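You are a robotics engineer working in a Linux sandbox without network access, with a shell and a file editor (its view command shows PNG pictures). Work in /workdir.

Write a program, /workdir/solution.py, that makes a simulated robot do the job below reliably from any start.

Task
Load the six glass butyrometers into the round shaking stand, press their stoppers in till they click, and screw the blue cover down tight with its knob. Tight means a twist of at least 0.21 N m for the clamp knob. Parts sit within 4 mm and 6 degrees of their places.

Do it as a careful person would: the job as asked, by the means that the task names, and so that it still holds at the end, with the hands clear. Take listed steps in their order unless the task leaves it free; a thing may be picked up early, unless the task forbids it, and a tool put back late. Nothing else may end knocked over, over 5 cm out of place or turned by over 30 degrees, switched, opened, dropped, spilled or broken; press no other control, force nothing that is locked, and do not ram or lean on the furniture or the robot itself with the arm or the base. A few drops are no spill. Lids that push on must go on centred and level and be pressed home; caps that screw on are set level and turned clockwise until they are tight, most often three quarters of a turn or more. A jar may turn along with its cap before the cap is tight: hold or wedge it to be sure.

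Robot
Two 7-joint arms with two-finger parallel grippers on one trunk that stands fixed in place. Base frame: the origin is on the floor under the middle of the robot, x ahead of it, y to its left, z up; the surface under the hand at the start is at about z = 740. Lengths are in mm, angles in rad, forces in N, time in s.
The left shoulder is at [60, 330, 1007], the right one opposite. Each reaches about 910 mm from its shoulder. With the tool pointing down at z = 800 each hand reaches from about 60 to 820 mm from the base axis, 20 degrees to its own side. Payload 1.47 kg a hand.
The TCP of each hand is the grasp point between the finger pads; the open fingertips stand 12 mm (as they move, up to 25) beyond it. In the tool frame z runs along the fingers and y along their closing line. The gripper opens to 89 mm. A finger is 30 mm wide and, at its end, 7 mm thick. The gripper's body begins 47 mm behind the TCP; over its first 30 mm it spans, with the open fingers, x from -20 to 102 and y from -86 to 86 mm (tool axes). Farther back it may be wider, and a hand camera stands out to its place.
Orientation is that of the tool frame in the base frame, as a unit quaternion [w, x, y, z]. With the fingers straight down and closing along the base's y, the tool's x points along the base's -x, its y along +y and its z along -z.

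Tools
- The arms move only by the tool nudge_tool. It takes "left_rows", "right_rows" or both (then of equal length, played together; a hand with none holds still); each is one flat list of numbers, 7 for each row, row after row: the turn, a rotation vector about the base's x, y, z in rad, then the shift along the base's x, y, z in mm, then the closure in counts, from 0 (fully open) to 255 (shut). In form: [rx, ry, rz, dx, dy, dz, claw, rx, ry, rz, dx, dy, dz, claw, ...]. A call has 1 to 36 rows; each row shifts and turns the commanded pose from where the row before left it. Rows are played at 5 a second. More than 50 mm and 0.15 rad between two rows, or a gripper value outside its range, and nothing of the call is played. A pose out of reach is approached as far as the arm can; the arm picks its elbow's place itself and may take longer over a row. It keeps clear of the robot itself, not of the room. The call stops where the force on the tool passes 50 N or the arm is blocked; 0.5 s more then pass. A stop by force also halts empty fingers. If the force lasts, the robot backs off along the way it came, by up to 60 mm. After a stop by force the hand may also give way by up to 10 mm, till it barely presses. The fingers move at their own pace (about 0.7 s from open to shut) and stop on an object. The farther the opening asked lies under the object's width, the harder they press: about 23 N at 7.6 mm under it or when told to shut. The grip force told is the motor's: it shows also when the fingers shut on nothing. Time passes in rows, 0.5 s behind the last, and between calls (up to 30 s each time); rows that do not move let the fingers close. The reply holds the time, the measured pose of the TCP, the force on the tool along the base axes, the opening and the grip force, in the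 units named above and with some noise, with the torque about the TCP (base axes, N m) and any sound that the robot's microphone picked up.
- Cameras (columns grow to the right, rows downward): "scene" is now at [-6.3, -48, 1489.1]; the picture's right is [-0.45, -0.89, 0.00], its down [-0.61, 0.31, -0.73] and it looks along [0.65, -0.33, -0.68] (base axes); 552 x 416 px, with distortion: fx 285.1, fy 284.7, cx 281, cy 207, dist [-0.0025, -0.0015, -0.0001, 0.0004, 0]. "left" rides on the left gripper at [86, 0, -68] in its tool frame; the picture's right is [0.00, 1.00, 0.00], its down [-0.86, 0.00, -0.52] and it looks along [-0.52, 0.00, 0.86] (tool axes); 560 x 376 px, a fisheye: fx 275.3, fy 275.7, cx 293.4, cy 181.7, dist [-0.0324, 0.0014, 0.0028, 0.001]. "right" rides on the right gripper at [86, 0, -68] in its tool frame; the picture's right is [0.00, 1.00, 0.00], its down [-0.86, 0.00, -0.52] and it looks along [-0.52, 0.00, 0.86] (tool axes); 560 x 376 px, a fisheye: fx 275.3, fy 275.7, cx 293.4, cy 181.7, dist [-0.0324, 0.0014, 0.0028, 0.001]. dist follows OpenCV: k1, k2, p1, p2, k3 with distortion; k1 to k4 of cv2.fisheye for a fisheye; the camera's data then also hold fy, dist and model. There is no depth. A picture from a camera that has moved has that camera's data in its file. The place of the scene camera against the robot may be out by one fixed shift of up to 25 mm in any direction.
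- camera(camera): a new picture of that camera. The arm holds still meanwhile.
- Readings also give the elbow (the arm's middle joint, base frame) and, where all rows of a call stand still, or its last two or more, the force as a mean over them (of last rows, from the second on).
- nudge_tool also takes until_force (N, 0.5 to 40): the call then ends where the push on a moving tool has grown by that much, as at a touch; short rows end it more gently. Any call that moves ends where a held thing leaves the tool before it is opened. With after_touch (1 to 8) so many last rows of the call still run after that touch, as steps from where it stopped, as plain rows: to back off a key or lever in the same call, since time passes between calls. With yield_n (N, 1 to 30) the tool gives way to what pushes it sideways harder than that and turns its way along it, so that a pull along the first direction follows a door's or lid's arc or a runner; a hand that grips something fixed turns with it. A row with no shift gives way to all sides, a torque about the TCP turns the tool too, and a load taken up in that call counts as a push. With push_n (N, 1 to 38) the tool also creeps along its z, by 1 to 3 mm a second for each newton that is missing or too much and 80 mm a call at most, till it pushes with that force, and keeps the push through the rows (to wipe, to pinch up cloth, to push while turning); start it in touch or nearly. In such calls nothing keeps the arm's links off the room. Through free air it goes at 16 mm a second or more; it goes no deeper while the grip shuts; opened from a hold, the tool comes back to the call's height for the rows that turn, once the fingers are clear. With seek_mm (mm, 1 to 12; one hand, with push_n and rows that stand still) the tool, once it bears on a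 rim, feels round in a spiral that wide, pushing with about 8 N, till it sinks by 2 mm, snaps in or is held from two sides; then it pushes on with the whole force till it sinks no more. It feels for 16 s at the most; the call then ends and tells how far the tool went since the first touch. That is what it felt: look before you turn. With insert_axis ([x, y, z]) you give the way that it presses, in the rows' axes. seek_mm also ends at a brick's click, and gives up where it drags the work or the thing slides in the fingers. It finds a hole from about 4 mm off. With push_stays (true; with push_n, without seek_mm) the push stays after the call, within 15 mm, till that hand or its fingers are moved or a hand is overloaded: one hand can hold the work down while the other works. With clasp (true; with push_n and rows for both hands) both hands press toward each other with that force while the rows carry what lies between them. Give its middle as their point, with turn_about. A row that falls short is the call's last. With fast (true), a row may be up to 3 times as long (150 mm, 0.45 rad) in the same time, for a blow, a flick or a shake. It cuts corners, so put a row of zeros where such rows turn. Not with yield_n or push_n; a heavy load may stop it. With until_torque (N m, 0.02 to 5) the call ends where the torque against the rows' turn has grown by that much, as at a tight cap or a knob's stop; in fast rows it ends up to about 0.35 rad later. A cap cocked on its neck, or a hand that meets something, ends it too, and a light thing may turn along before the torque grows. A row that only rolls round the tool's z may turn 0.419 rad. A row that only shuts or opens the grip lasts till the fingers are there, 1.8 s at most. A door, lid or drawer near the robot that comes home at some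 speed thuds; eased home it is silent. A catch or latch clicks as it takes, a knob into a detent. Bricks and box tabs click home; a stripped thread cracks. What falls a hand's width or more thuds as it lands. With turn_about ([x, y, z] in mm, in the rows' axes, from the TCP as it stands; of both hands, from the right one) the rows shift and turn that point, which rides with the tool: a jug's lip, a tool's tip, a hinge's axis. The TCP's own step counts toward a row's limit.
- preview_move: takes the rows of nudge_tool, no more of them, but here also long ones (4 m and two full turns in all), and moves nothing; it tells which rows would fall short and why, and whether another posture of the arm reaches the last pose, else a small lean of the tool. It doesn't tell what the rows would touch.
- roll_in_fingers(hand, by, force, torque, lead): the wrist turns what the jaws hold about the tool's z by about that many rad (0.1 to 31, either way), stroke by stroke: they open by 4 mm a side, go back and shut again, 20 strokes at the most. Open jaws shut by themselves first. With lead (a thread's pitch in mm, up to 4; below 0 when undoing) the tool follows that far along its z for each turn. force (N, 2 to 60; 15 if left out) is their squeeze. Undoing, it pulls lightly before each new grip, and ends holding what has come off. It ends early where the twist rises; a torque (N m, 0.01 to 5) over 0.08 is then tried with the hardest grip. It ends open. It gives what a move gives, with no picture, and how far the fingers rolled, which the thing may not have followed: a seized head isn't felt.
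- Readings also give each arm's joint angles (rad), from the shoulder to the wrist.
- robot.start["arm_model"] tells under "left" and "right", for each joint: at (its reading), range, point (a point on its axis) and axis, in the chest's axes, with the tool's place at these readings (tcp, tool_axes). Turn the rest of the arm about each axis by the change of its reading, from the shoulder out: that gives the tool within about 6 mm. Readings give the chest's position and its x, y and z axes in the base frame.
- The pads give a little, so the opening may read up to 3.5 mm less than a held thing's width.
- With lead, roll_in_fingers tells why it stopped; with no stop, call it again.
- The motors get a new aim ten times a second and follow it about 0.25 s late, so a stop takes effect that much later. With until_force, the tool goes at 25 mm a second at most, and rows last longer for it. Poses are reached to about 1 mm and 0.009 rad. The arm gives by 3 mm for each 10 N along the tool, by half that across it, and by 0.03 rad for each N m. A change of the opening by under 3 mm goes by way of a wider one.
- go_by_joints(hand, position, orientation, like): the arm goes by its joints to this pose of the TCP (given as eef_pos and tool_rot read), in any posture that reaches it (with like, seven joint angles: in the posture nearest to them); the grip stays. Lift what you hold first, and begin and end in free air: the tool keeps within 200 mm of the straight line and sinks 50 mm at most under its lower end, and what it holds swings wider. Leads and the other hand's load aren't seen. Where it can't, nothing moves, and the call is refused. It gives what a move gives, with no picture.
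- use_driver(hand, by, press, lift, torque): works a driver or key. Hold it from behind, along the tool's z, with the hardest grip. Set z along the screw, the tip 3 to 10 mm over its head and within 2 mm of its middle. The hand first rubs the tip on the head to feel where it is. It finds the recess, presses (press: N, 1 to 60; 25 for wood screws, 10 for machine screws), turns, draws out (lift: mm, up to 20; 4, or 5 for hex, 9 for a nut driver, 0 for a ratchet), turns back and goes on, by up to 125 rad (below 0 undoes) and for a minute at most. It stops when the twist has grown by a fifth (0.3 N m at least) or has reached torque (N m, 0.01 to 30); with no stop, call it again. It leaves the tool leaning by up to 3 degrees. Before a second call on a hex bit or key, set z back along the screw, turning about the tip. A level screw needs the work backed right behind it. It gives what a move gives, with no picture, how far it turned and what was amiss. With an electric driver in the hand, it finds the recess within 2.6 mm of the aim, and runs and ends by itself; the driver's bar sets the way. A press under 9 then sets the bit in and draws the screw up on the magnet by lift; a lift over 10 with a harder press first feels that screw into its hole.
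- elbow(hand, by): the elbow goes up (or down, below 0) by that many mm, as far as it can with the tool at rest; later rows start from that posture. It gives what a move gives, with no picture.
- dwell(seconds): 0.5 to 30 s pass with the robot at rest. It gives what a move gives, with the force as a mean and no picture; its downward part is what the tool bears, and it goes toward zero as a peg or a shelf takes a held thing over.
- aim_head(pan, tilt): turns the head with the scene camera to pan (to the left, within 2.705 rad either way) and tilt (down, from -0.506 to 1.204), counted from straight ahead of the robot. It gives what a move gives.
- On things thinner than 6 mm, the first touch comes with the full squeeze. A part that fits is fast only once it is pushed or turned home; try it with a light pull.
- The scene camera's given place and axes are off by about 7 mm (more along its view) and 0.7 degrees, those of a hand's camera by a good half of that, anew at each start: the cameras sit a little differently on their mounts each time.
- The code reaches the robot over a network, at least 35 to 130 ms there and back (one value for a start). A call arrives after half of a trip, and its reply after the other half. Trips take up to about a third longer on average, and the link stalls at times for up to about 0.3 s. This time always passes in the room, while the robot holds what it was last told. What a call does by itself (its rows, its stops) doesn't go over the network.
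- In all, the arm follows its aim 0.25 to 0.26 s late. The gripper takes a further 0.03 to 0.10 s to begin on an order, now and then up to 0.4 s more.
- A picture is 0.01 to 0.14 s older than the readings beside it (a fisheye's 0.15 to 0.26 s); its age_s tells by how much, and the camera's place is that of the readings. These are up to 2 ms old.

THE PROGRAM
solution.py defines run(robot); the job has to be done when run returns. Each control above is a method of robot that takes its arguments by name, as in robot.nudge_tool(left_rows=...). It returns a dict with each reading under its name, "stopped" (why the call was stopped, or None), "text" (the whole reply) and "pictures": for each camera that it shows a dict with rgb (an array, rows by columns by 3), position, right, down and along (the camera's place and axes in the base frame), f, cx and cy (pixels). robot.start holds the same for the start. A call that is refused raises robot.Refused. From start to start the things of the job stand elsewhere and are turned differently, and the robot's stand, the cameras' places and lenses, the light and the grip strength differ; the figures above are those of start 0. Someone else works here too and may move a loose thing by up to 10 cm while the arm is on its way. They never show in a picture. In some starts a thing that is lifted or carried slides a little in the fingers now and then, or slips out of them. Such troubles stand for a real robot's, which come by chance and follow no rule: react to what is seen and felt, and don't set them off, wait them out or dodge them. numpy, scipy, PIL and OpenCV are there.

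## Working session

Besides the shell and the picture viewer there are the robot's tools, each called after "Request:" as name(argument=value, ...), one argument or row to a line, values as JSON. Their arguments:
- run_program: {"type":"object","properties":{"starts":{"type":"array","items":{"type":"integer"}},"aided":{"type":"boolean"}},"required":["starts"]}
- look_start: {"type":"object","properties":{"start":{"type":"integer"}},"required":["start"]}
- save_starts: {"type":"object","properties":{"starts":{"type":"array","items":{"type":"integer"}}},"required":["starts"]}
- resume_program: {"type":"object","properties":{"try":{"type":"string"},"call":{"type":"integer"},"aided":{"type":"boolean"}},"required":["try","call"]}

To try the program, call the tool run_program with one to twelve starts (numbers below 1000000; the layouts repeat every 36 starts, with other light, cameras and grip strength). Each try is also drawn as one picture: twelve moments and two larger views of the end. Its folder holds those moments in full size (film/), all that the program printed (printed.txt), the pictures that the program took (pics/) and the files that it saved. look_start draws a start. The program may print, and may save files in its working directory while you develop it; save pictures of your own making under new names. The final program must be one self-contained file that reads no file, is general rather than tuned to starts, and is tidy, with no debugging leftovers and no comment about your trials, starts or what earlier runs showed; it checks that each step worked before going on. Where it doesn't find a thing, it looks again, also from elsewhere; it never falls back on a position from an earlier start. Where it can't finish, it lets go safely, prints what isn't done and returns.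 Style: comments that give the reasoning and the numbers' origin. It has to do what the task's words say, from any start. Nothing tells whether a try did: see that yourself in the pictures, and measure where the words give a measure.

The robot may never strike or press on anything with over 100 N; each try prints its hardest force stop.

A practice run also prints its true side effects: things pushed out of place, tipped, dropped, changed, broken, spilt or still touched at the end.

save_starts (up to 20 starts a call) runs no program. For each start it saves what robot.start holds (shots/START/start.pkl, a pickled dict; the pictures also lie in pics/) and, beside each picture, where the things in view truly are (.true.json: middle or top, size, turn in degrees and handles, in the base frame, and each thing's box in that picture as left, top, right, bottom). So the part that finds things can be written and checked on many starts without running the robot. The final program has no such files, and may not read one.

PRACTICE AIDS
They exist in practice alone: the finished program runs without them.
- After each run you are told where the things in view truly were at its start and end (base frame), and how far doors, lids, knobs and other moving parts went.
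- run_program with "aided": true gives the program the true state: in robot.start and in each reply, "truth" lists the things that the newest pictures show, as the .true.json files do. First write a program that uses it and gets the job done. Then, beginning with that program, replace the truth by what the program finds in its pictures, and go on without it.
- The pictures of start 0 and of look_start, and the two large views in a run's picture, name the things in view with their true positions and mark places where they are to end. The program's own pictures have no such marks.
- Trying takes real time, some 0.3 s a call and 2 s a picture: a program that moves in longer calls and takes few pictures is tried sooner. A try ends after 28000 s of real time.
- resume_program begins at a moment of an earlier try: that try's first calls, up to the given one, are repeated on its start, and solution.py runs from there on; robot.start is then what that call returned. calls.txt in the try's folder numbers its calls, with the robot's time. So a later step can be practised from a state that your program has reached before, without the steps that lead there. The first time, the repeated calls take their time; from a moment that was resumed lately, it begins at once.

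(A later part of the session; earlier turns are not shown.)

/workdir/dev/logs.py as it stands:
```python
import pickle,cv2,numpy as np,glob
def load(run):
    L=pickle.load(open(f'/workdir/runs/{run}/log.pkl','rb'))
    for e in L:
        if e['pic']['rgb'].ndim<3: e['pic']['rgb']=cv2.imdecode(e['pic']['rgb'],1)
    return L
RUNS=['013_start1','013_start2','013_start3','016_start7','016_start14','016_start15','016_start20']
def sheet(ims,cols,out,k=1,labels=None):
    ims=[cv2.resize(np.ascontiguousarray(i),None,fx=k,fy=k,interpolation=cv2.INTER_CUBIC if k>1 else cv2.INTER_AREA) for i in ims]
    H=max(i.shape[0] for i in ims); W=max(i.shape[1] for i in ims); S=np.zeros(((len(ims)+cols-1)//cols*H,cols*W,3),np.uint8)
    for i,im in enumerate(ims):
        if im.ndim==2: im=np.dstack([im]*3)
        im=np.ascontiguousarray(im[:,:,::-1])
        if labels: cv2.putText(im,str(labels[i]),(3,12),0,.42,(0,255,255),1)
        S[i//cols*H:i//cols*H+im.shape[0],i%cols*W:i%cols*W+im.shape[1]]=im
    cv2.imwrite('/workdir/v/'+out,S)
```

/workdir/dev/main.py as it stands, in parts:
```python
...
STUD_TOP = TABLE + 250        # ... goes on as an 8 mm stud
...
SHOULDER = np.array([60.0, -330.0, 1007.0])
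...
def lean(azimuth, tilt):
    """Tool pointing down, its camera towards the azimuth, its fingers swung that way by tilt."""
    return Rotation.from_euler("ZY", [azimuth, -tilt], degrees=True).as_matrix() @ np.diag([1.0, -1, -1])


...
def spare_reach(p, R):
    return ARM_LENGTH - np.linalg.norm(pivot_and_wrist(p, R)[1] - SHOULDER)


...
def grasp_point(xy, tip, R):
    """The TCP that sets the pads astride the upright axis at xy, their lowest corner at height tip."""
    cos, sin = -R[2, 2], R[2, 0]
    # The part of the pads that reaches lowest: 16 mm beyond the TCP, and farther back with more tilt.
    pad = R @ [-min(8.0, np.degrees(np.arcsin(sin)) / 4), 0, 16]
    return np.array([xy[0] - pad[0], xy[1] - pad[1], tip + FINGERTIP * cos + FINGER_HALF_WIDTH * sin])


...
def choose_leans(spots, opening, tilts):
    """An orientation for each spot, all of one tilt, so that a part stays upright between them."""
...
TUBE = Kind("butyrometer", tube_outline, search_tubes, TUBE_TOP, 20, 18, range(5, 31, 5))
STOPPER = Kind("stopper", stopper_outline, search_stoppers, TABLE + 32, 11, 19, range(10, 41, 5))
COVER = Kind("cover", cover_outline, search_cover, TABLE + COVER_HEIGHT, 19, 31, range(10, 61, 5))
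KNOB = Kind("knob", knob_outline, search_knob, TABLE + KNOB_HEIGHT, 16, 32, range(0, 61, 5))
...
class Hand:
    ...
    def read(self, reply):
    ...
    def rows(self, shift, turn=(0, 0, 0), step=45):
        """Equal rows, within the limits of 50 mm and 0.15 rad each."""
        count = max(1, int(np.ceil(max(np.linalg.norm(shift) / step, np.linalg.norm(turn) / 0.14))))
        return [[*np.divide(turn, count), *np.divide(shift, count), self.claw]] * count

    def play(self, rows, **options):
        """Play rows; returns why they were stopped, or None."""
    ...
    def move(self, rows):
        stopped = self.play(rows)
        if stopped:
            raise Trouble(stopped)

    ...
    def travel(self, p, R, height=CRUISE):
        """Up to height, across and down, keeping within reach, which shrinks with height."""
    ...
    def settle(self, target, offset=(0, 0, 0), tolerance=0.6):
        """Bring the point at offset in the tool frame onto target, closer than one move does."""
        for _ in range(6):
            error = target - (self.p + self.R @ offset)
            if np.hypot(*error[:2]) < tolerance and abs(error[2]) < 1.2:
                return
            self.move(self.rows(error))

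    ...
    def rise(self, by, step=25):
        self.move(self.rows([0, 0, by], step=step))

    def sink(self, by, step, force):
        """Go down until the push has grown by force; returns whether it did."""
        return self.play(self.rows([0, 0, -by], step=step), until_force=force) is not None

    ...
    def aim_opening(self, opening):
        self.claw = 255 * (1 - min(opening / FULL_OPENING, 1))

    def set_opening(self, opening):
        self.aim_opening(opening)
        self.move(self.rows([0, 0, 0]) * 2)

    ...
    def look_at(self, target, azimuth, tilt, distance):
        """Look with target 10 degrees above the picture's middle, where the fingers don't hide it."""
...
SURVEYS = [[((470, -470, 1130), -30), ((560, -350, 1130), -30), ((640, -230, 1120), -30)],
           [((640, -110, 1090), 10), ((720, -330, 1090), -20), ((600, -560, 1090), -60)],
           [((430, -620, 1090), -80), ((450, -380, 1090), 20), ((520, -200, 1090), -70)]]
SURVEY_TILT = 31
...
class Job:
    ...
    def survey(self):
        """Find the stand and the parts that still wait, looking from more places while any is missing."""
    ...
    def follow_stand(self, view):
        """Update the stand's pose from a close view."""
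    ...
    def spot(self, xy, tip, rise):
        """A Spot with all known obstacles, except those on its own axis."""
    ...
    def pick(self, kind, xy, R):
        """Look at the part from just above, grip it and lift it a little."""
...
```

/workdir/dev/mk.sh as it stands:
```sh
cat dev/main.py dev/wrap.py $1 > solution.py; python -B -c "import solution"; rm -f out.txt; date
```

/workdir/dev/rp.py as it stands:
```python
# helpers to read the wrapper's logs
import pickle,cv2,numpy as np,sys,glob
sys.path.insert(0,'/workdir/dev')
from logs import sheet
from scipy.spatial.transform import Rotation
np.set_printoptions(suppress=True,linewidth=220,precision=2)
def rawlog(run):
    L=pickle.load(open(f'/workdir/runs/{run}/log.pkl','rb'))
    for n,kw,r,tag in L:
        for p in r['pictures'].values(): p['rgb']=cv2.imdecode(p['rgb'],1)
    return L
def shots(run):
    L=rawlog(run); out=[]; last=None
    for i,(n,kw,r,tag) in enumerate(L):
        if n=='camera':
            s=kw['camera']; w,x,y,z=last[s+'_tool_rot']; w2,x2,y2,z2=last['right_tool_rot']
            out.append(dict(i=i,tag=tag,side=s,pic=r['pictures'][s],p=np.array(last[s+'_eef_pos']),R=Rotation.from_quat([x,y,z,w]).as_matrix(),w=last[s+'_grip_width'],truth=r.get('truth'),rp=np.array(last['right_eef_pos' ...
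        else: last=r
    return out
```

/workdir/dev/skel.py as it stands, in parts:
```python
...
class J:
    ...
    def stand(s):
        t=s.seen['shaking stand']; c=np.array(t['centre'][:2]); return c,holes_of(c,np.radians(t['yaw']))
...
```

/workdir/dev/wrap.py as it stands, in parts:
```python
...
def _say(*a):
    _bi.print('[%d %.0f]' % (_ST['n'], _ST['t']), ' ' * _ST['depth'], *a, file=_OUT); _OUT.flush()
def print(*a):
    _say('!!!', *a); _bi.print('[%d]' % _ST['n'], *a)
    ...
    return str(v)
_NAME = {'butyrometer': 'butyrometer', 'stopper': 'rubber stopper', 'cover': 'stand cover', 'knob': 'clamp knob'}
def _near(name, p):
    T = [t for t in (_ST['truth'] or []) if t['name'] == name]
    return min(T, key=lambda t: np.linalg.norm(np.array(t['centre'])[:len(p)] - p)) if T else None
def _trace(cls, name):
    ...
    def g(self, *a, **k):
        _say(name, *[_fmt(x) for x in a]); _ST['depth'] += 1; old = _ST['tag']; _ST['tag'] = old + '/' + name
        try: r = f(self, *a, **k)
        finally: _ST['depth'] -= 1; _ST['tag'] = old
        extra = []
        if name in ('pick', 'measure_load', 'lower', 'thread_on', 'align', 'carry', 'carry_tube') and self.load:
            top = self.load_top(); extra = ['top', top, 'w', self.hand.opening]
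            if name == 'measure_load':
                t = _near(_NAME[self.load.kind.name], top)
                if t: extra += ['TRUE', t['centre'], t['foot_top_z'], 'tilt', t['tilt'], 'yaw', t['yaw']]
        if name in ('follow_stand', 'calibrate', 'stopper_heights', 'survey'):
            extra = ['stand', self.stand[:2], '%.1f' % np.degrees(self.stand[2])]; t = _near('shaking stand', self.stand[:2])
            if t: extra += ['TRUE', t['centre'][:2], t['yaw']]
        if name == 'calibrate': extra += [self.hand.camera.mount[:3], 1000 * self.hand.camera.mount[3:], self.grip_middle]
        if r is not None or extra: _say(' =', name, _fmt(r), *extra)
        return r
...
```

View /workdir/v/a.png

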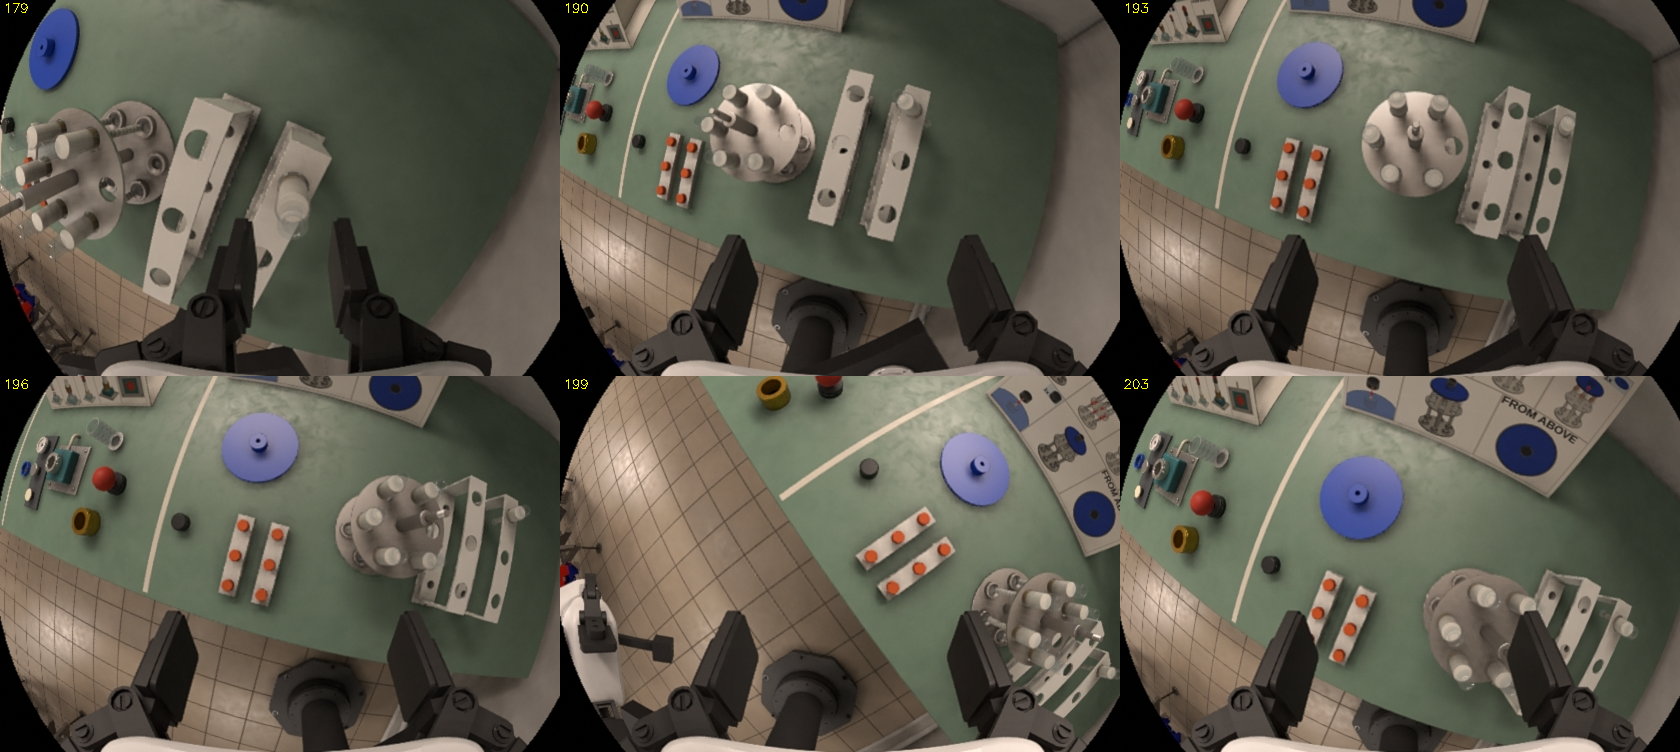

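```bash
cd /workdir; grep -H -B3 "LOST" runs/01[3-6]_*/out.txt runs/01[3-6]_*/printed.txt 2>/dev/null | grep -E "lift|LOST" | cut -c1-150 | sort -u | head; cat > dev/ev.py <<'E'
from rp import *
import re
for run in sorted(glob.glob('/workdir/runs/'+sys.argv[1]+'*'),key=lambda r:(r.split('/')[-1][:3],int(r.split('start')[-1]))):
    L=pickle.load(open(run+'/log.pkl','rb')); seen={}; out=[]
    for i,(n,kw,r,tag) in enumerate(L):
        for t in r.get('truth') or []:
            k=t['name']
            if k in('shaking stand','stand cover','clamp knob'):
                if k in seen and np.linalg.norm(np.subtract(t['centre'],seen[k][1]['centre']))>6 and t['foot_top_z'][0]<742 and seen[k][1]['foot_top_z'][0]<742:
                    out.append('MOVED %s %d..%d %s %s->%s yaw %d->%d hand %s'%(k,seen[k][0],i,tag,seen[k][1]['centre'][:2],t['centre'][:2],seen[k][1]['yaw'],t['yaw'],r.get('right_eef_pos')))
                seen[k]=(i,t)
    txt=open(run+'/out.txt').read().split('\n')
    for l in txt:
        if '!!!' in l and 'Done' not in l: out.append(l[:110])
        if 'seek_mm' in l: out.append('seek '+l.split(']')[0]+'] '+l.split('|')[1][:40]+l.split('|')[2][:30]+' '+l[-24:])
        m=re.search(r'= measure_load (\w+) top \[(.*?)\] w (\S+) TRUE \[(.*?)\] \[(.*?)\] tilt (\d+)',l)
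        if m:
            top=np.array(m[2].split(),float); ft=np.array(m[5].split(','),float); c=np.array(m[4].split(','),float)
            if m[1]=='False' or int(m[6])>2 or abs(top[2]-ft[1])>2.5 or np.linalg.norm(top[:2]-c[:2])>3: out.append('load '+l.split(']')[0]+'] %s w%s err %s tilt %s'%(m[1],m[3],(top-[*c[:2],ft[1]]).round(1),m[6]))
        m=re.search(r'= lower_tube (\S+)',l)
        if m and abs(float(m[1]))>1.8: out.append(l.strip())
    print(run.split('/')[-1],'Done' if 'Done:' in '\n'.join(txt) else 'FAILED'); [print('    ',o) for o in out]
E
cd dev; python ev.py 019; python ev.py 020
```

```text
runs/016_start14/out.txt-  HELD lift butyrometer [   1.   -2. -127.] tilt 0 yaw -139.0 w 0.0 t 127.5 
runs/016_start14/out.txt:LOST butyrometer
runs/016_start15/out.txt-  HELD lift butyrometer [   1.   -1. -127.] tilt 0 yaw -142.0 w 0.2 t 219.5 
runs/016_start15/out.txt:LOST butyrometer
runs/016_start20/out.txt-  HELD lift rubber stopper [ -1.  -1. -55.] tilt 0 yaw -125.0 w 0.0 t 434.4 stopped in row 5 (right hand): the held thing lef
runs/016_start20/out.txt:LOST rubber stopper
019_start1 Done
     load [274 358] True w20.4 err [0.4 1.4 0. ] tilt 4
     seek [384 508]    [] F [4.1, -3.6, 7.0] z [664. uch: [-0.8, 0.0, -5.0]']
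019_start5 Done
     load [263 354] True w20.0 err [-0.2  0.8 -0.7] tilt 3
019_start6 Done
     [128 168]    = lower_tube 3.3
019_start9 Done
     load [371 473] True w20.0 err [-0.1 -0.2  0.1] tilt 3
020_start10 Done
     MOVED clamp knob 467..468 /set_knob/pick [601.0, -199.0]->[579.0, -251.0] yaw -76->-77 hand [599.8, -200.0, 813.4]
     MOVED clamp knob 468..469 /set_knob/pick [579.0, -251.0]->[563.0, -286.0] yaw -77->-76 hand [599.1, -201.7, 816.0]
     [64 92]    = lower_tube 3.7
     [200 258]  !!! Trouble: the butyrometer is not in the fingers
     load [282 358] False w19.8 err [ 0.8 -1.5 -0.5] tilt 0
     load [305 388] False w19.9 err [ 0.8 -1.   0. ] tilt 0
     [471 585]  !!! Trouble: the knob is not where it was
     seek [533 661]  row 2: it sank and bears again, or is h [] F [0.1, -0.1, 0.3] z [648. ch: [-3.5, -0.4, -6.5]']
020_start11 Done
     load [343 438] True w20.5 err [-1.2  0.4  0.2] tilt 3
     seek [387 491]  row 2: it sank and bears again, or is h [] F [-0.7, -0.9, -0.3] z [62 ch: [-0.8, 0.1, -28.5]']
020_start12 Done
     load [266 359] False w19.8 err [-0.2 -1.8  0. ] tilt 1
     load [334 445] False w20.4 err [-0.7 -1.  -2.4] tilt 6
     load [402 530] False w31.6 err [ 0.5 -1.5 -0.4] tilt 0
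020_start13 Done
     MOVED clamp knob 422..423 /set_knob/pick [617.0, -218.0]->[569.0, -216.0] yaw -75->-75 hand [615.9, -217.3, 812.9]
     MOVED clamp knob 423..424 /set_knob/pick [569.0, -216.0]->[535.0, -215.0] yaw -75->-74 hand [615.6, -217.8, 816.2]
     [426 552]  !!! Trouble: the knob is not where it was
020_start16 FAILED
     [171 236]    = lower_tube 2.9
     [185 254]  !!! Trouble: stopped in row 5 (right hand): the held thing left the tool; the commanded pose is now
     [217 292]  !!! Trouble: no butyrometer is to be seen
     [247 334]  !!! Trouble: no butyrometer is to be seen
     [277 377]  !!! Trouble: no butyrometer is to be seen
     [307 422]  !!! Trouble: no butyrometer is to be seen
     [309 429]  !!! Not done: 1 butyrometer(s) to put in, 6 stopper(s) to put in, 1 cover(s) to put in, 1 knob(s) t
020_start17 Done
     [62 83]    = lower_tube 5.6
     [87 115]    = lower_tube 2.3
     [131 166]  !!! Trouble: the butyrometer is not in the fingers
     [189 231]  !!! Trouble: stopped in row 3 (right hand): the held thing left the tool; the commanded pose is now
     load [400 473] True w20.5 err [0.1 0.8 0.6] tilt 4
020_start18 Done
     load [243 322] False w20.0 err [-0.1 -1.1 -0.7] tilt 1
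     load [272 355] False w20.3 err [ 0.1 -1.9 -0.7] tilt 3
     seek [278 364]  row 2: it sank and bears again, or is h ['heard: snap'] F [0.5, 1.0,  ch: [1.0, -2.5, -11.8]']
     load [339 440] False w20.2 err [-0.5 -1.1  0. ] tilt 0
     load [424 548] False w31.7 err [-0.5 -1.   0.1] tilt 0
020_start19 Done
     load [346 436] True w20.0 err [-1.   0.3 -1. ] tilt 3
     seek [383 484]  row 2: it sank and bears again, or is h [] F [0.1, 0.4, 0.6] z [669.9 ch: [-1.8, 0.2, -42.8]']
020_start21 Done
     MOVED shaking stand 14..15 /survey/calibrate [654.0, -389.0]->[670.0, -431.0] yaw -138->-140 hand [570.8, -377.6, 1044.4]
     MOVED shaking stand 15..16 /survey/calibrate [670.0, -431.0]->[685.0, -469.0] yaw -140->-141 hand [570.4, -377.7, 1044.0]
     [34 49]  !!! Trouble: the views of the stand don't agree
     load [382 516] True w20.1 err [-0.1  0.3 -0.6] tilt 3
     seek [393 530]  row 2: it sank and bears again, or is h ['heard: snap'] F [0.3, 0.7,  uch: [0.0, 1.3, -11.7]']
     seek [483 652]  row 2: it sank and bears again, or is h [] F [-0.1, -0.1, 0.4] z [684 uch: [-1.1, 1.0, -5.5]']
020_start22 Done
020_start23 Done
     load [220 288] False w19.7 err [ 0.1 -0.6 -0.5] tilt 1
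     load [303 390] False w20.1 err [-0.7 -1.5 -0.5] tilt 0
020_start24 Done
     load [430 573] False w31.3 err [-0.2  0.2  0. ] tilt 0
```

```bash
cd /workdir; cat > dev/x1.py <<'E'

def _run(robot):
    J = Job(robot); h = J.hand; J.survey()
    rng = np.random.default_rng(int(abs(J.stand[0] * 100)))
    def drop(kind, xy, rise):
        try:
            R, = choose_leans([J.spot(xy, kind.top - kind.depth, 60)], kind.width + 14, kind.tilts)
            J.pick(kind, xy, R)
            h.play(h.rows([0, 0, rise], step=25) if rise > 1 else h.rows([0, 0, 0]))
            h.aim_opening(kind.width + 7); h.play(h.rows([0, 0, 50], step=25) + h.rows([0, 0, 0]) * 6)
        except Trouble as e: _say('trouble', e); h.aim_opening(kind.width + 14); h.play(h.rows([0, 0, 40]))
        J.load = None; h.look(); t = _near(_NAME[kind.name], xy)
        _say('DROP', kind.name, 25 + rise, t and (np.array(t['centre'][:2]) - xy, t['centre'][2], t['foot_top_z'], t['tilt']))
    for kind in (STOPPER, KNOB, COVER, TUBE):
        for xy in list(J.loose[kind]): drop(kind, xy, int(rng.uniform(-8, 30)))
    h.aim_opening(89)
    for poses in SURVEYS:
        for p, az in poses: h.travel(np.array(p, float), lean(az, SURVEY_TILT)); h.look()
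    for target in ([525, -530, 880], [700, -190, 760]):
        for look in ((-10, 25, 260), (50, 20, 260), (-80, 20, 260)):
            try: h.look_at(np.array(target, float), *look)
            except Trouble as e: _say(e)
E
sh dev/mk.sh dev/x1.py
```

```text
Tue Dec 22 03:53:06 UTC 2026
```

Request:
run_program(
  starts=[1,5,11,23],
  aided=true,
)

```text
start 1: the program ran to its end; ended at 328 s after 286 calls; force stops 0; side effects: none; picture: runs/021_start1/film.png
truly, at the start (base frame, mm): shaking stand middle [664.0, -402.0, 865.0], turned -121.0 degrees; butyrometer middle [502.0, -446.0, 841.0], turned -135.0 degrees; butyrometer middle [442.0, -506.0, 841.0], turned -135.0 degrees; butyrometer middle [555.0, -499.0, 841.0], turned -135.0 degrees; butyrometer middle [495.0, -559.0, 841.0], turned -135.0 degrees; butyrometer middle [608.0, -552.0, 841.0], turned -135.0 degrees; butyrometer middle [548.0, -612.0, 841.0], turned -135.0 degrees; stand cover middle [838.0, -294.0, 755.0], turned -146.0 degrees; rubber stopper middle [646.0, -172.0, 759.0], turned -135.0 degrees; rubber stopper middle [688.0, -130.0, 759.0], turned -135.0 degrees; rubber stopper middle [682.0, -209.0, 759.0], turned -135.0 degrees; rubber stopper middle [725.0, -166.0, 759.0], turned -135.0 degrees; rubber stopper middle [719.0, -246.0, 759.0], turned -135.0 degrees; rubber stopper middle [762.0, -203.0, 759.0], turned -135.0 degrees; clamp knob middle [818.0, -116.0, 751.0], turned -129.0 degrees
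truly, at the end (base frame, mm): shaking stand middle [664.0, -402.0, 865.0], turned -121.0 degrees; butyrometer middle [503.0, -446.0, 841.0], turned -138.0 degrees; butyrometer middle [442.0, -506.0, 841.0], turned -129.0 degrees; butyrometer middle [555.0, -499.0, 841.0], turned -124.0 degrees; butyrometer middle [495.0, -558.0, 841.0], turned -124.0 degrees; butyrometer middle [608.0, -552.0, 841.0], turned -124.0 degrees; butyrometer middle [548.0, -611.0, 841.0], turned -127.0 degrees; stand cover middle [836.0, -295.0, 755.0], turned -145.0 degrees; rubber stopper middle [645.0, -172.0, 766.0], turned -123.0 degrees; rubber stopper middle [688.0, -130.0, 759.0], turned -141.0 degrees; rubber stopper middle [674.0, -241.0, 753.0], turned 49.0 degrees; rubber stopper middle [725.0, -167.0, 759.0], turned -145.0 degrees; rubber stopper middle [717.0, -250.0, 766.0], turned -160.0 degrees; rubber stopper middle [806.0, -178.0, 750.0], turned -105.0 degrees; clamp knob middle [818.0, -122.0, 751.0], turned -117.0 degrees; pump cap middle [993.0, -4.0, 780.0], turned -135.0 degrees

start 5: the program ran to its end; ended at 331 s after 278 calls; force stops 0; side effects: none; picture: runs/021_start5/film.png
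truly, at the start (base frame, mm): shaking stand middle [682.0, -418.0, 865.0], turned -157.0 degrees; butyrometer middle [502.0, -446.0, 841.0], turned -135.0 degrees; butyrometer middle [442.0, -506.0, 841.0], turned -135.0 degrees; butyrometer middle [555.0, -499.0, 841.0], turned -135.0 degrees; butyrometer middle [495.0, -559.0, 841.0], turned -135.0 degrees; butyrometer middle [608.0, -552.0, 841.0], turned -135.0 degrees; butyrometer middle [548.0, -612.0, 841.0], turned -135.0 degrees; stand cover middle [823.0, -291.0, 755.0], turned -138.0 degrees; rubber stopper middle [646.0, -172.0, 759.0], turned -135.0 degrees; rubber stopper middle [688.0, -130.0, 759.0], turned -135.0 degrees; rubber stopper middle [682.0, -209.0, 759.0], turned -135.0 degrees; rubber stopper middle [725.0, -166.0, 759.0], turned -135.0 degrees; rubber stopper middle [719.0, -246.0, 759.0], turned -135.0 degrees; rubber stopper middle [762.0, -203.0, 759.0], turned -135.0 degrees; clamp knob middle [903.0, -175.0, 751.0], turned -163.0 degrees
truly, at the end (base frame, mm): shaking stand middle [682.0, -418.0, 865.0], turned -157.0 degrees; butyrometer middle [502.0, -445.0, 841.0], turned -146.0 degrees; butyrometer middle [442.0, -506.0, 841.0], turned -122.0 degrees; butyrometer middle [555.0, -498.0, 841.0], turned -123.0 degrees; butyrometer middle [495.0, -558.0, 841.0], turned -164.0 degrees; butyrometer middle [608.0, -551.0, 841.0], turned -131.0 degrees; butyrometer middle [548.0, -611.0, 841.0], turned -124.0 degrees; stand cover middle [823.0, -332.0, 755.0], turned -138.0 degrees; rubber stopper middle [616.0, -194.0, 750.0], turned -24.0 degrees; rubber stopper middle [720.0, -116.0, 753.0], turned 62.0 degrees; rubber stopper middle [682.0, -208.0, 759.0], turned -141.0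 degrees; rubber stopper middle [729.0, -164.0, 764.0], turned -141.0 degrees; rubber stopper middle [719.0, -246.0, 759.0], turned -144.0 degrees; rubber stopper middle [776.0, -140.0, 750.0], turned -59.0 degrees; clamp knob middle [904.0, -176.0, 751.0], turned -167.0 degrees; pump cap middle [993.0, -4.0, 780.0], turned -135.0 degrees

start 11: the program ran to its end; ended at 332 s after 293 calls; force stops 0; side effects: none; picture: runs/021_start11/film.png
truly, at the start (base frame, mm): shaking stand middle [635.0, -390.0, 865.0], turned -124.0 degrees; butyrometer middle [502.0, -446.0, 841.0], turned -135.0 degrees; butyrometer middle [442.0, -506.0, 841.0], turned -135.0 degrees; butyrometer middle [555.0, -499.0, 841.0], turned -135.0 degrees; butyrometer middle [495.0, -559.0, 841.0], turned -135.0 degrees; butyrometer middle [608.0, -552.0, 841.0], turned -135.0 degrees; butyrometer middle [548.0, -612.0, 841.0], turned -135.0 degrees; stand cover middle [803.0, -306.0, 755.0], turned -134.0 degrees; rubber stopper middle [646.0, -172.0, 759.0], turned -135.0 degrees; rubber stopper middle [688.0, -130.0, 759.0], turned -135.0 degrees; rubber stopper middle [682.0, -209.0, 759.0], turned -135.0 degrees; rubber stopper middle [725.0, -166.0, 759.0], turned -135.0 degrees; rubber stopper middle [719.0, -246.0, 759.0], turned -135.0 degrees; rubber stopper middle [762.0, -203.0, 759.0], turned -135.0 degrees; clamp knob middle [813.0, -143.0, 751.0], turned -130.0 degrees
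truly, at the end (base frame, mm):

start 23: the program ran to its end; ended at 319 s after 279 calls; force stops 0; side effects: none; picture: runs/021_start23/film.png
truly, at the start (base frame, mm): shaking stand middle [659.0, -373.0, 865.0], turned -141.0 degrees; butyrometer middle [502.0, -446.0, 841.0], turned -135.0 degrees; butyrometer middle [442.0, -506.0, 841.0], turned -135.0 degrees; butyrometer middle [555.0, -499.0, 841.0], turned -135.0 degrees; butyrometer middle [495.0, -559.0, 841.0], turned -135.0 degrees; butyrometer middle [608.0, -552.0, 841.0], turned -135.0 degrees; butyrometer middle [548.0, -612.0, 841.0], turned -135.0 degrees; stand cover middle [854.0, -281.0, 755.0], turned -116.0 degrees; rubber stopper middle [646.0, -172.0, 759.0], turned -135.0 degrees; rubber stopper middle [688.0, -130.0, 759.0], turned -135.0 degrees; rubber stopper middle [682.0, -209.0, 759.0], turned -135.0 degrees; rubber stopper middle [725.0, -166.0, 759.0], turned -135.0 degrees; rubber stopper middle [719.0, -246.0, 759.0], turned -135.0 degrees; rubber stopper middle [762.0, -203.0, 759.0], turned -135.0 degrees; clamp knob middle [784.0, -115.0, 751.0], turned -123.0 degrees
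truly, at the end (base frame, mm): shaking stand middle [659.0, -373.0, 865.0], turned -141.0 degrees; butyrometer middle [502.0, -445.0, 841.0], turned -118.0 degrees; butyrometer middle [442.0, -505.0, 841.0], turned -101.0 degrees; butyrometer middle [555.0, -498.0, 841.0], turned -128.0 degrees; butyrometer middle [495.0, -558.0, 841.0], turned -119.0 degrees; butyrometer middle [608.0, -552.0, 841.0], turned -124.0 degrees; butyrometer middle [548.0, -612.0, 841.0], turned -119.0 degrees; stand cover middle [854.0, -282.0, 755.0], turned -114.0 degrees; rubber stopper middle [648.0, -176.0, 765.0], turned -139.0 degrees; rubber stopper middle [687.0, -129.0, 759.0], turned -143.0 degrees; rubber stopper middle [668.0, -242.0, 753.0], turned 74.0 degrees; rubber stopper middle [766.0, -133.0, 750.0], turned -165.0 degrees; rubber stopper middle [744.0, -229.0, 753.0], turned 48.0 degrees; rubber stopper middle [772.0, -237.0, 753.0], turned -141.0 degrees; clamp knob middle [784.0, -115.0, 751.0], turned -123.0 degrees; pump cap middle [993.0, -4.0, 780.0], turned -135.0 degrees
```

```bash
cd /workdir; for s in 1 5 11 23; do echo == $s; grep -E "DROP|trouble" runs/021_start$s/out.txt | cut -d']' -f2- | sed 's/array//' | cut -c1-100 | grep -v "841.0, \[746.0, 936.0\], [01])"; done; cd dev; python - <<'E'
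from rp import *
ims=[]
for s in (1,5,11,23):
    S=shots(f'021_start{s}'); ims+=[S[-3]['pic']['rgb'][30:290,130:470],S[-2]['pic']['rgb'][30:290,130:470]]
sheet(ims,4,'a.png',1.3)
E
```

```text
== 1
  DROP stopper 48 (([44. , 24.1]), 750.0, [736.0, 764.0], 90)
  DROP stopper 43 (([-0.2, -1.8]), 759.0, [746.0, 772.0], 0)
  DROP stopper 24 (([-0.7, -1.5]), 759.0, [746.0, 772.0], 0)
  DROP stopper 49 (([-1.2, -1.3]), 766.0, [751.0, 781.0], 76)
  DROP stopper 42 (([-2.7, -5.8]), 766.0, [747.0, 785.0], 49)
  DROP stopper 40 (([ -9. , -33.6]), 753.0, [740.0, 766.0], 180)
  DROP knob 26 (([-1. , -7.6]), 751.0, [740.0, 763.0], 0)
  DROP cover 52 (([-2.6, -2.3]), 755.0, [740.0, 770.0], 0)
== 5
  DROP stopper 46 (([32.2, 13. ]), 753.0, [740.0, 766.0], 180)
  DROP stopper 28 (([4.6, 1.8]), 764.0, [747.0, 782.0], 35)
  DROP stopper 42 (([-32.3,  38.6]), 764.0, [747.0, 782.0], 35)
  DROP stopper 54 (([-29.4, -22.6]), 750.0, [737.0, 763.0], 90)
  DROP stopper 31 (([ 0.1, -1.2]), 759.0, [746.0, 772.0], 0)
  DROP stopper 43 (([-0.,  0.]), 759.0, [746.0, 772.0], 0)
  DROP knob 23 (([ 0.4, -1.7]), 751.0, [740.0, 763.0], 0)
  trouble the cover is not where it was
  DROP cover 18 (([  0.1, -41.7]), 755.0, [740.0, 770.0], 0)
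== 11
  DROP stopper 50 (([-24.1, -22.6]), 750.0, [737.0, 763.0], 90)
  DROP stopper 27 (([ 3. , -2.9]), 764.0, [747.0, 781.0], 29)
  DROP stopper 24 (([-14. , -30.7]), 750.0, [740.0, 760.0], 90)
  DROP stopper 24 (([18.2, 19.8]), 750.0, [737.0, 763.0], 90)
  DROP stopper 18 (([  1.5, -41.6]), 753.0, [740.0, 766.0], 180)
  DROP stopper 48 (([ 1.4, -5.4]), 765.0, [746.0, 784.0], 42)
  DROP knob 47 (([20.5, 70.1]), 751.0, [740.0, 763.0], 180)
  DROP cover 25 None
  DROP butyrometer 32 None
  DROP butyrometer 23 None
  DROP butyrometer 25 None
  DROP butyrometer 25 None
  DROP butyrometer 43 None
  DROP butyrometer 46 None
== 23
  DROP stopper 28 (([0., 0.]), 759.0, [746.0, 772.0], 0)
  DROP stopper 48 (([ 11.5, -34.3]), 753.0, [740.0, 766.0], 180)
  DROP stopper 47 (([-36.7,  36.8]), 759.0, [746.0, 772.0], 0)
  DROP stopper 30 (([-13.4, -33.9]), 753.0, [740.0, 766.0], 180)
  DROP stopper 35 (([ 3.4, -4.6]), 765.0, [747.0, 782.0], 33)
  DROP stopper 54 (([25.9, 15.9]), 753.0, [740.0, 766.0], 180)
  trouble the fingers met something beside the knob
  DROP knob 30 (([ 0.9, -0.9]), 751.0, [740.0, 763.0], 0)
  DROP cover 26 (([ 0.1, -1.8]), 755.0, [740.0, 770.0], 0)
```

View /workdir/v/a.png

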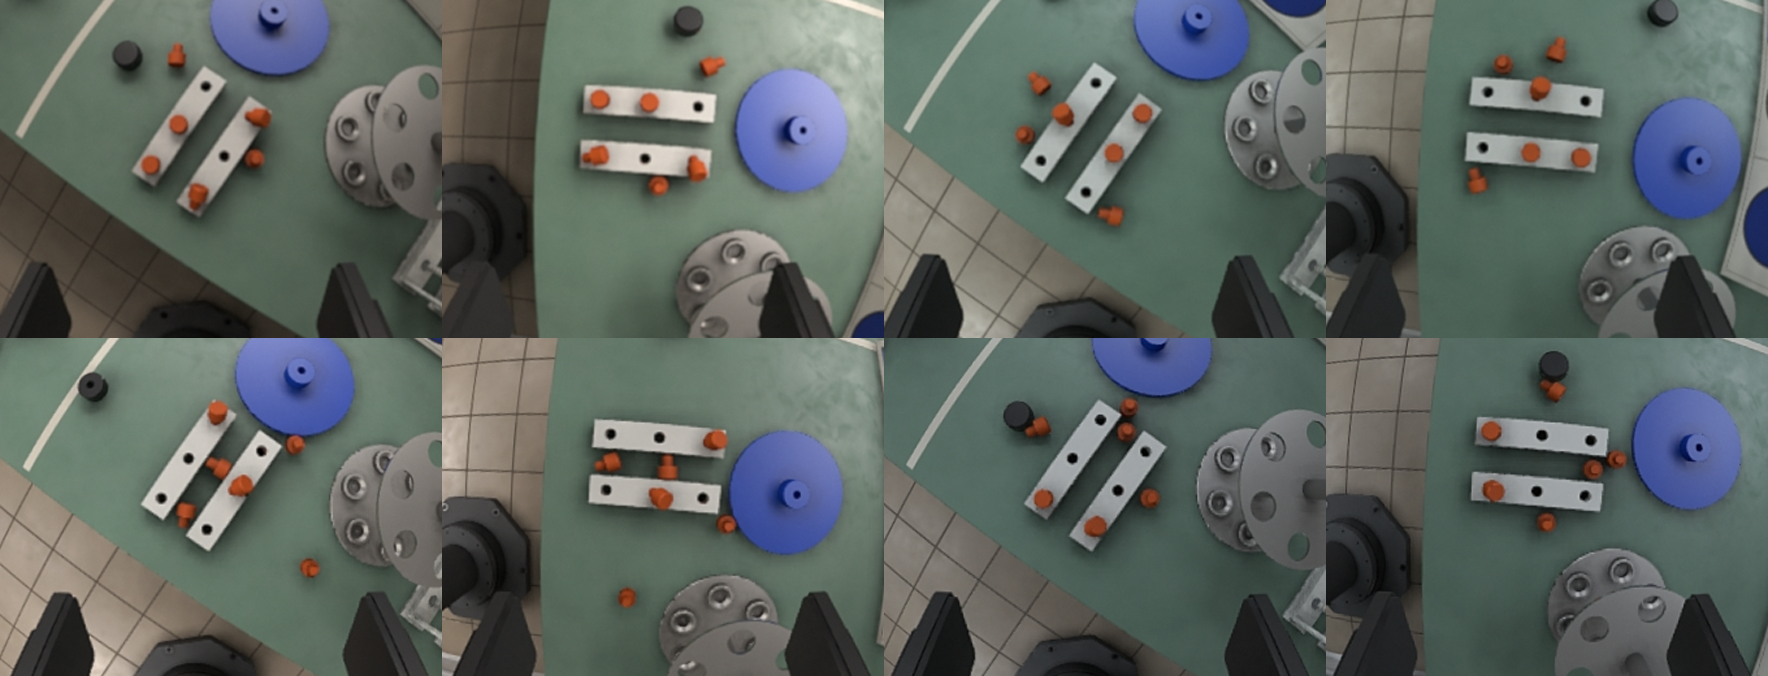

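```bash
cd /workdir/dev; python - <<'E'
from rp import *; from main import *; import json
D=[]
for s in range(36):
    for f in glob.glob(f'../shots/{s}/pics/*.true.json'):
        T=[t for t in json.load(open(f))['things'] if t['name']=='shaking stand']
        if T: D.append(np.linalg.norm(np.array(T[0]['centre'][:2])-SHOULDER[:2])); break
print(np.sort(D).round())
for z in (1008,1014,1029,1040): print(z,[d for d in range(600,720) if spare_reach(np.array([60+d,-330,z]),lean(0,0))>0][-1])
L=pickle.load(open('/workdir/runs/021_start11/log.pkl','rb'))
for i,(n,kw,r,tag) in enumerate(L):
    if n=='camera' and 120<i<190: print(i,tag,len(r.get('truth') or []),r['text'][:80].replace('\n',' '))
print([t for t in L[40][2]['truth'] if t['name'] in('rubber stopper','clamp knob','butyrometer')][:1], {t['name']:t['size'] for t in L[14][2]['truth']})
ims=[]
S=shots('021_start11'); ims+=[S[-3]['pic']['rgb'][40:280,150:390]]
S=shots('020_start16'); ims+=[s['pic']['rgb'][40:280,280:520] for s in S if s['i'] in(190,193)]
S=[s for s in S if s['i']>205][:6]; ims+=[s['pic']['rgb'][40:280,170:410] for s in S[:3]]
sheet(ims,3,'a.png',2.2)
E
```

```text
[578. 581. 586. 591. 592. 592. 594. 596. 596. 597. 598. 599. 601. 603. 603. 604. 606. 606. 607. 608. 608. 612. 616. 617. 620. 621. 623. 628. 632. 638. 641. 642. 653. 659. 659. 662.]
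1008 675
1014 673
1029 666
1040 661
124  16 taken
130 /pick 16 taken
139  16 taken
145 /pick 16 taken
155  0 taken
161 /pick 0 taken
170  0 taken
176 /pick 0 taken
184  0 taken
[{'name': 'butyrometer', 'centre': [502.0, -446.0, 841.0], 'size': [24.0, 24.0, 190.0], 'yaw': -135.0, 'tilt': 0, 'foot_top_z': [746.0, 936.0]}] {'shaking stand': [150.0, 150.0, 250.0], 'butyrometer': [24.0, 24.0, 190.0], 'stand cover': [145.0, 144.0, 30.0], 'rubber stopper': [20.0, 20.0, 26.0], 'clamp knob': [32.0, 32.0, 23.0]}
```

View /workdir/v/a.png

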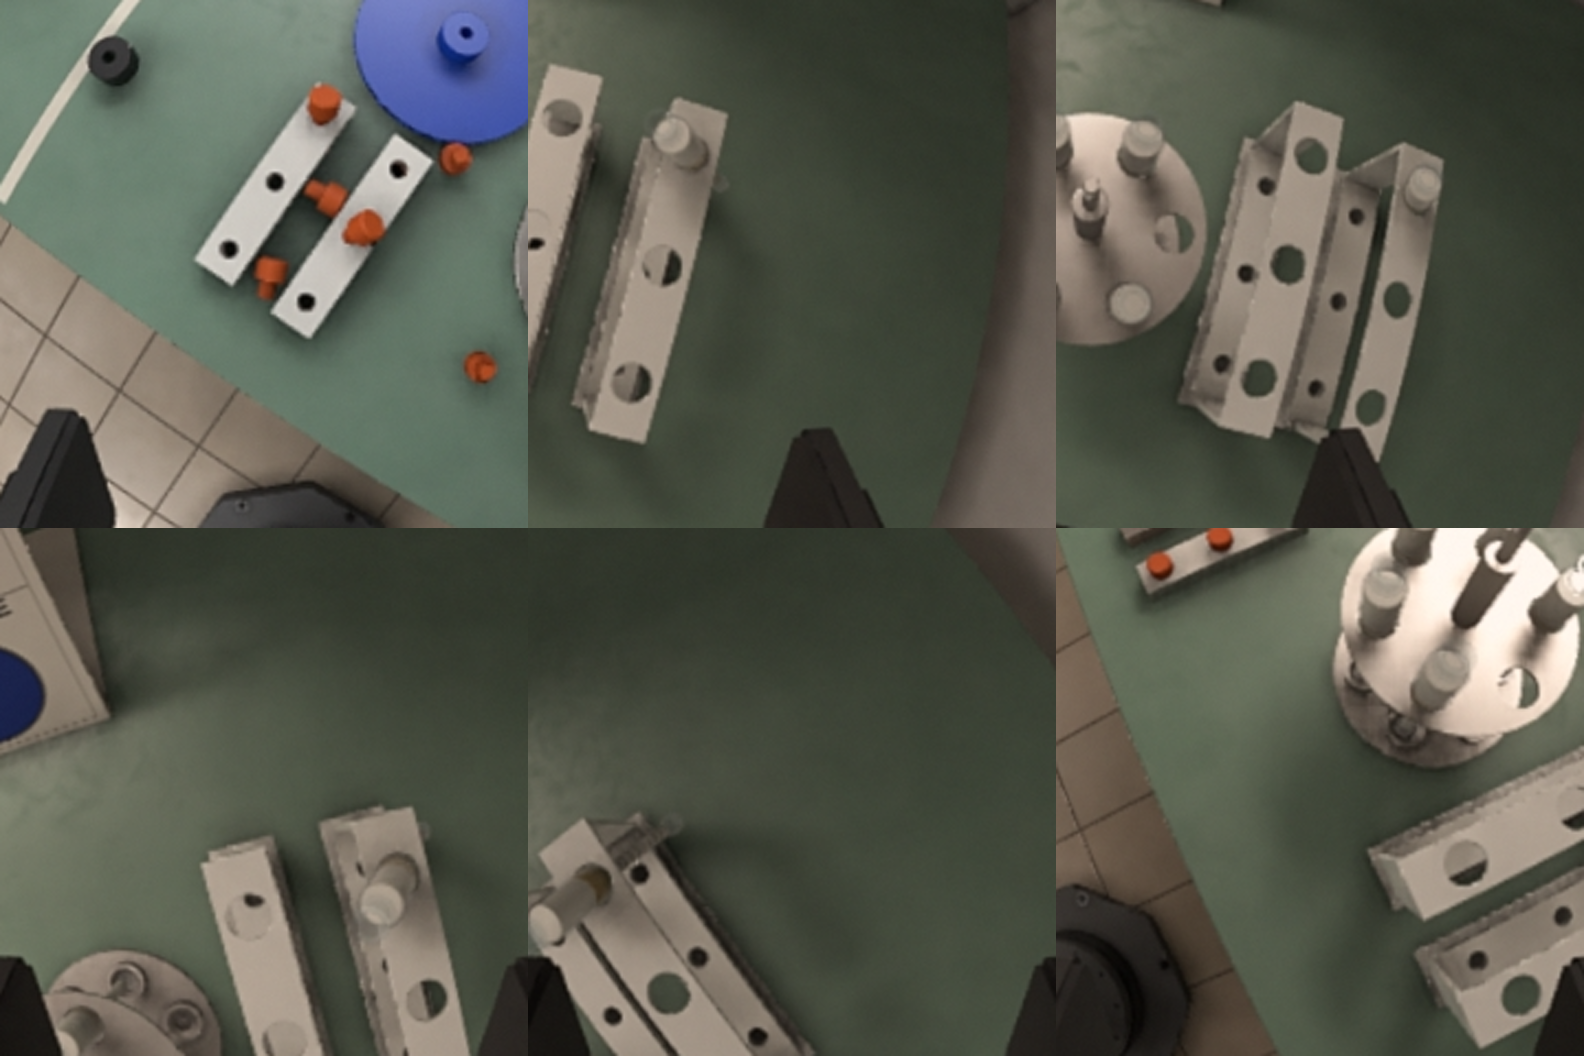

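```bash
cd /workdir; cat > dev/x2.py <<'E'

def _run(robot):
    J = Job(robot); h = J.hand; J.survey()
    for shift in ([45, -70], [-20, 10]):
        R = lean(-20, 25); h.aim_opening(30); g = grasp_point(J.stand, STUD_TOP - 25, R) - R @ J.grip_middle
        h.travel(g + [0, 0, 40], R); h.settle(g + [0, 0, 30]); h.sink(30, 5, 6); h.settle(g); h.set_opening(0)
        for k in range(4):
            h.rise(3); r = h.read(robot.dwell(seconds=0.5)); _say('lift', h.p - g, h.opening, r['right_force'], r['right_torque'], _LOG[-1][2]['truth'] and [t for t in _LOG[-1][2]['truth'] if t['name'] == 'shaking stand'])
        h.move(h.rows([*shift, 0], step=10)); r = h.read(robot.dwell(seconds=0.5)); _say('moved', h.p - g, r['right_force'], [t for t in _LOG[-1][2]['truth'] if t['name'] == 'shaking stand'])
        h.sink(16, 1, 9); _say('down', h.p - g); h.set_opening(30); h.rise(40); J.stand[:2] += shift; J.follow_stand(h.look())
E
sh dev/mk.sh dev/x2.py
```

```text
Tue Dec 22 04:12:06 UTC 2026
```

Request:
run_program(
  starts=[23],
  aided=true,
)

```text
start 23: the program ran to its end; ended at 43 s after 32 calls; force stops 0; side effects: none; picture: runs/022_start23/film.png
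truly, at the start (base frame, mm): shaking stand middle [659.0, -373.0, 865.0], turned -141.0 degrees; butyrometer middle [502.0, -446.0, 841.0], turned -135.0 degrees; butyrometer middle [442.0, -506.0, 841.0], turned -135.0 degrees; butyrometer middle [555.0, -499.0, 841.0], turned -135.0 degrees; butyrometer middle [495.0, -559.0, 841.0], turned -135.0 degrees; butyrometer middle [608.0, -552.0, 841.0], turned -135.0 degrees; butyrometer middle [548.0, -612.0, 841.0], turned -135.0 degrees; stand cover middle [854.0, -281.0, 755.0], turned -116.0 degrees; rubber stopper middle [646.0, -172.0, 759.0], turned -135.0 degrees; rubber stopper middle [688.0, -130.0, 759.0], turned -135.0 degrees; rubber stopper middle [682.0, -209.0, 759.0], turned -135.0 degrees; rubber stopper middle [725.0, -166.0, 759.0], turned -135.0 degrees; rubber stopper middle [719.0, -246.0, 759.0], turned -135.0 degrees; rubber stopper middle [762.0, -203.0, 759.0], turned -135.0 degrees; clamp knob middle [784.0, -115.0, 751.0], turned -123.0 degrees
truly, at the end (base frame, mm): shaking stand middle [595.0, -332.0, 865.0], turned -143.0 degrees; butyrometer middle [502.0, -446.0, 841.0], turned -135.0 degrees; butyrometer middle [442.0, -506.0, 841.0], turned -135.0 degrees; butyrometer middle [555.0, -499.0, 841.0], turned -135.0 degrees; butyrometer middle [495.0, -559.0, 841.0], turned -135.0 degrees; butyrometer middle [608.0, -552.0, 841.0], turned -135.0 degrees; butyrometer middle [548.0, -612.0, 841.0], turned -135.0 degrees; stand cover middle [854.0, -281.0, 755.0], turned -116.0 degrees; rubber stopper middle [646.0, -172.0, 759.0], turned -135.0 degrees; rubber stopper middle [688.0, -130.0, 759.0], turned -135.0 degrees; rubber stopper middle [682.0, -209.0, 759.0], turned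 -135.0 degrees; rubber stopper middle [725.0, -166.0, 759.0], turned -135.0 degrees; rubber stopper middle [719.0, -246.0, 759.0], turned -135.0 degrees; rubber stopper middle [762.0, -203.0, 759.0], turned -135.0 degrees; clamp knob middle [784.0, -115.0, 751.0], turned -123.0 degrees; leaflet middle [974.0, -544.0, 873.0], turned -133.0 degrees
_run(_Rec(robot))
         ~~~~^^^^^^^^^^^^^
  File "solution.py", line 1334, in _run
    J = Job(robot); h = J.hand; J.survey()
                                ~~~~~~~~^^
  File "solution.py", line 1301, in g
    try: r = f(self, *a, **k)
             ~^^^^^^^^^^^^^^^
  File "solution.py", line 775, in survey
    views = self.calibrate(views)
  File "solution.py", line 1301, in g
    try: r = f(self, *a, **k)
             ~^^^^^^^^^^^^^^^
  File "solution.py", line 852, in calibrate
    raise Trouble("the views of the stand don't agree")
<run_path>.Trouble: the views of the stand don't agree
```

```bash
cd /workdir; tail -22 runs/022_start23/out.txt | sed "s/'name': 'shaking stand', //;s/'size': \[[^]]*\], //" | cut -c1-220
```

```text
[14 23]   calibrate [3]
[32 43]    find_parts [9]
[32 43]     = find_parts {'butyrometer': [], 'stopper': [], 'cover': [], 'knob': []}
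[32 43]  Traceback (most recent call last):
  File "solution.py", line 1329, in run
    try: _run(_Rec(robot))
         ~~~~^^^^^^^^^^^^^
  File "solution.py", line 1334, in _run
    J = Job(robot); h = J.hand; J.survey()
                                ~~~~~~~~^^
  File "solution.py", line 1301, in g
    try: r = f(self, *a, **k)
             ~^^^^^^^^^^^^^^^
  File "solution.py", line 775, in survey
    views = self.calibrate(views)
  File "solution.py", line 1301, in g
    try: r = f(self, *a, **k)
             ~^^^^^^^^^^^^^^^
  File "solution.py", line 852, in calibrate
    raise Trouble("the views of the stand don't agree")
<run_path>.Trouble: the views of the stand don't agree
```

```bash
cd /workdir; python - <<'E'
s=open('dev/x2.py').read()
s=s.replace("J = Job(robot); h = J.hand; J.survey()\n","J = Job(robot); h = J.hand\n    try: J.survey()\n    except Trouble: J.survey()\n")
open('dev/x2.py','w').write(s)
E
sh dev/mk.sh dev/x2.py
```

```text
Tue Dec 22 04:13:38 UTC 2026
```

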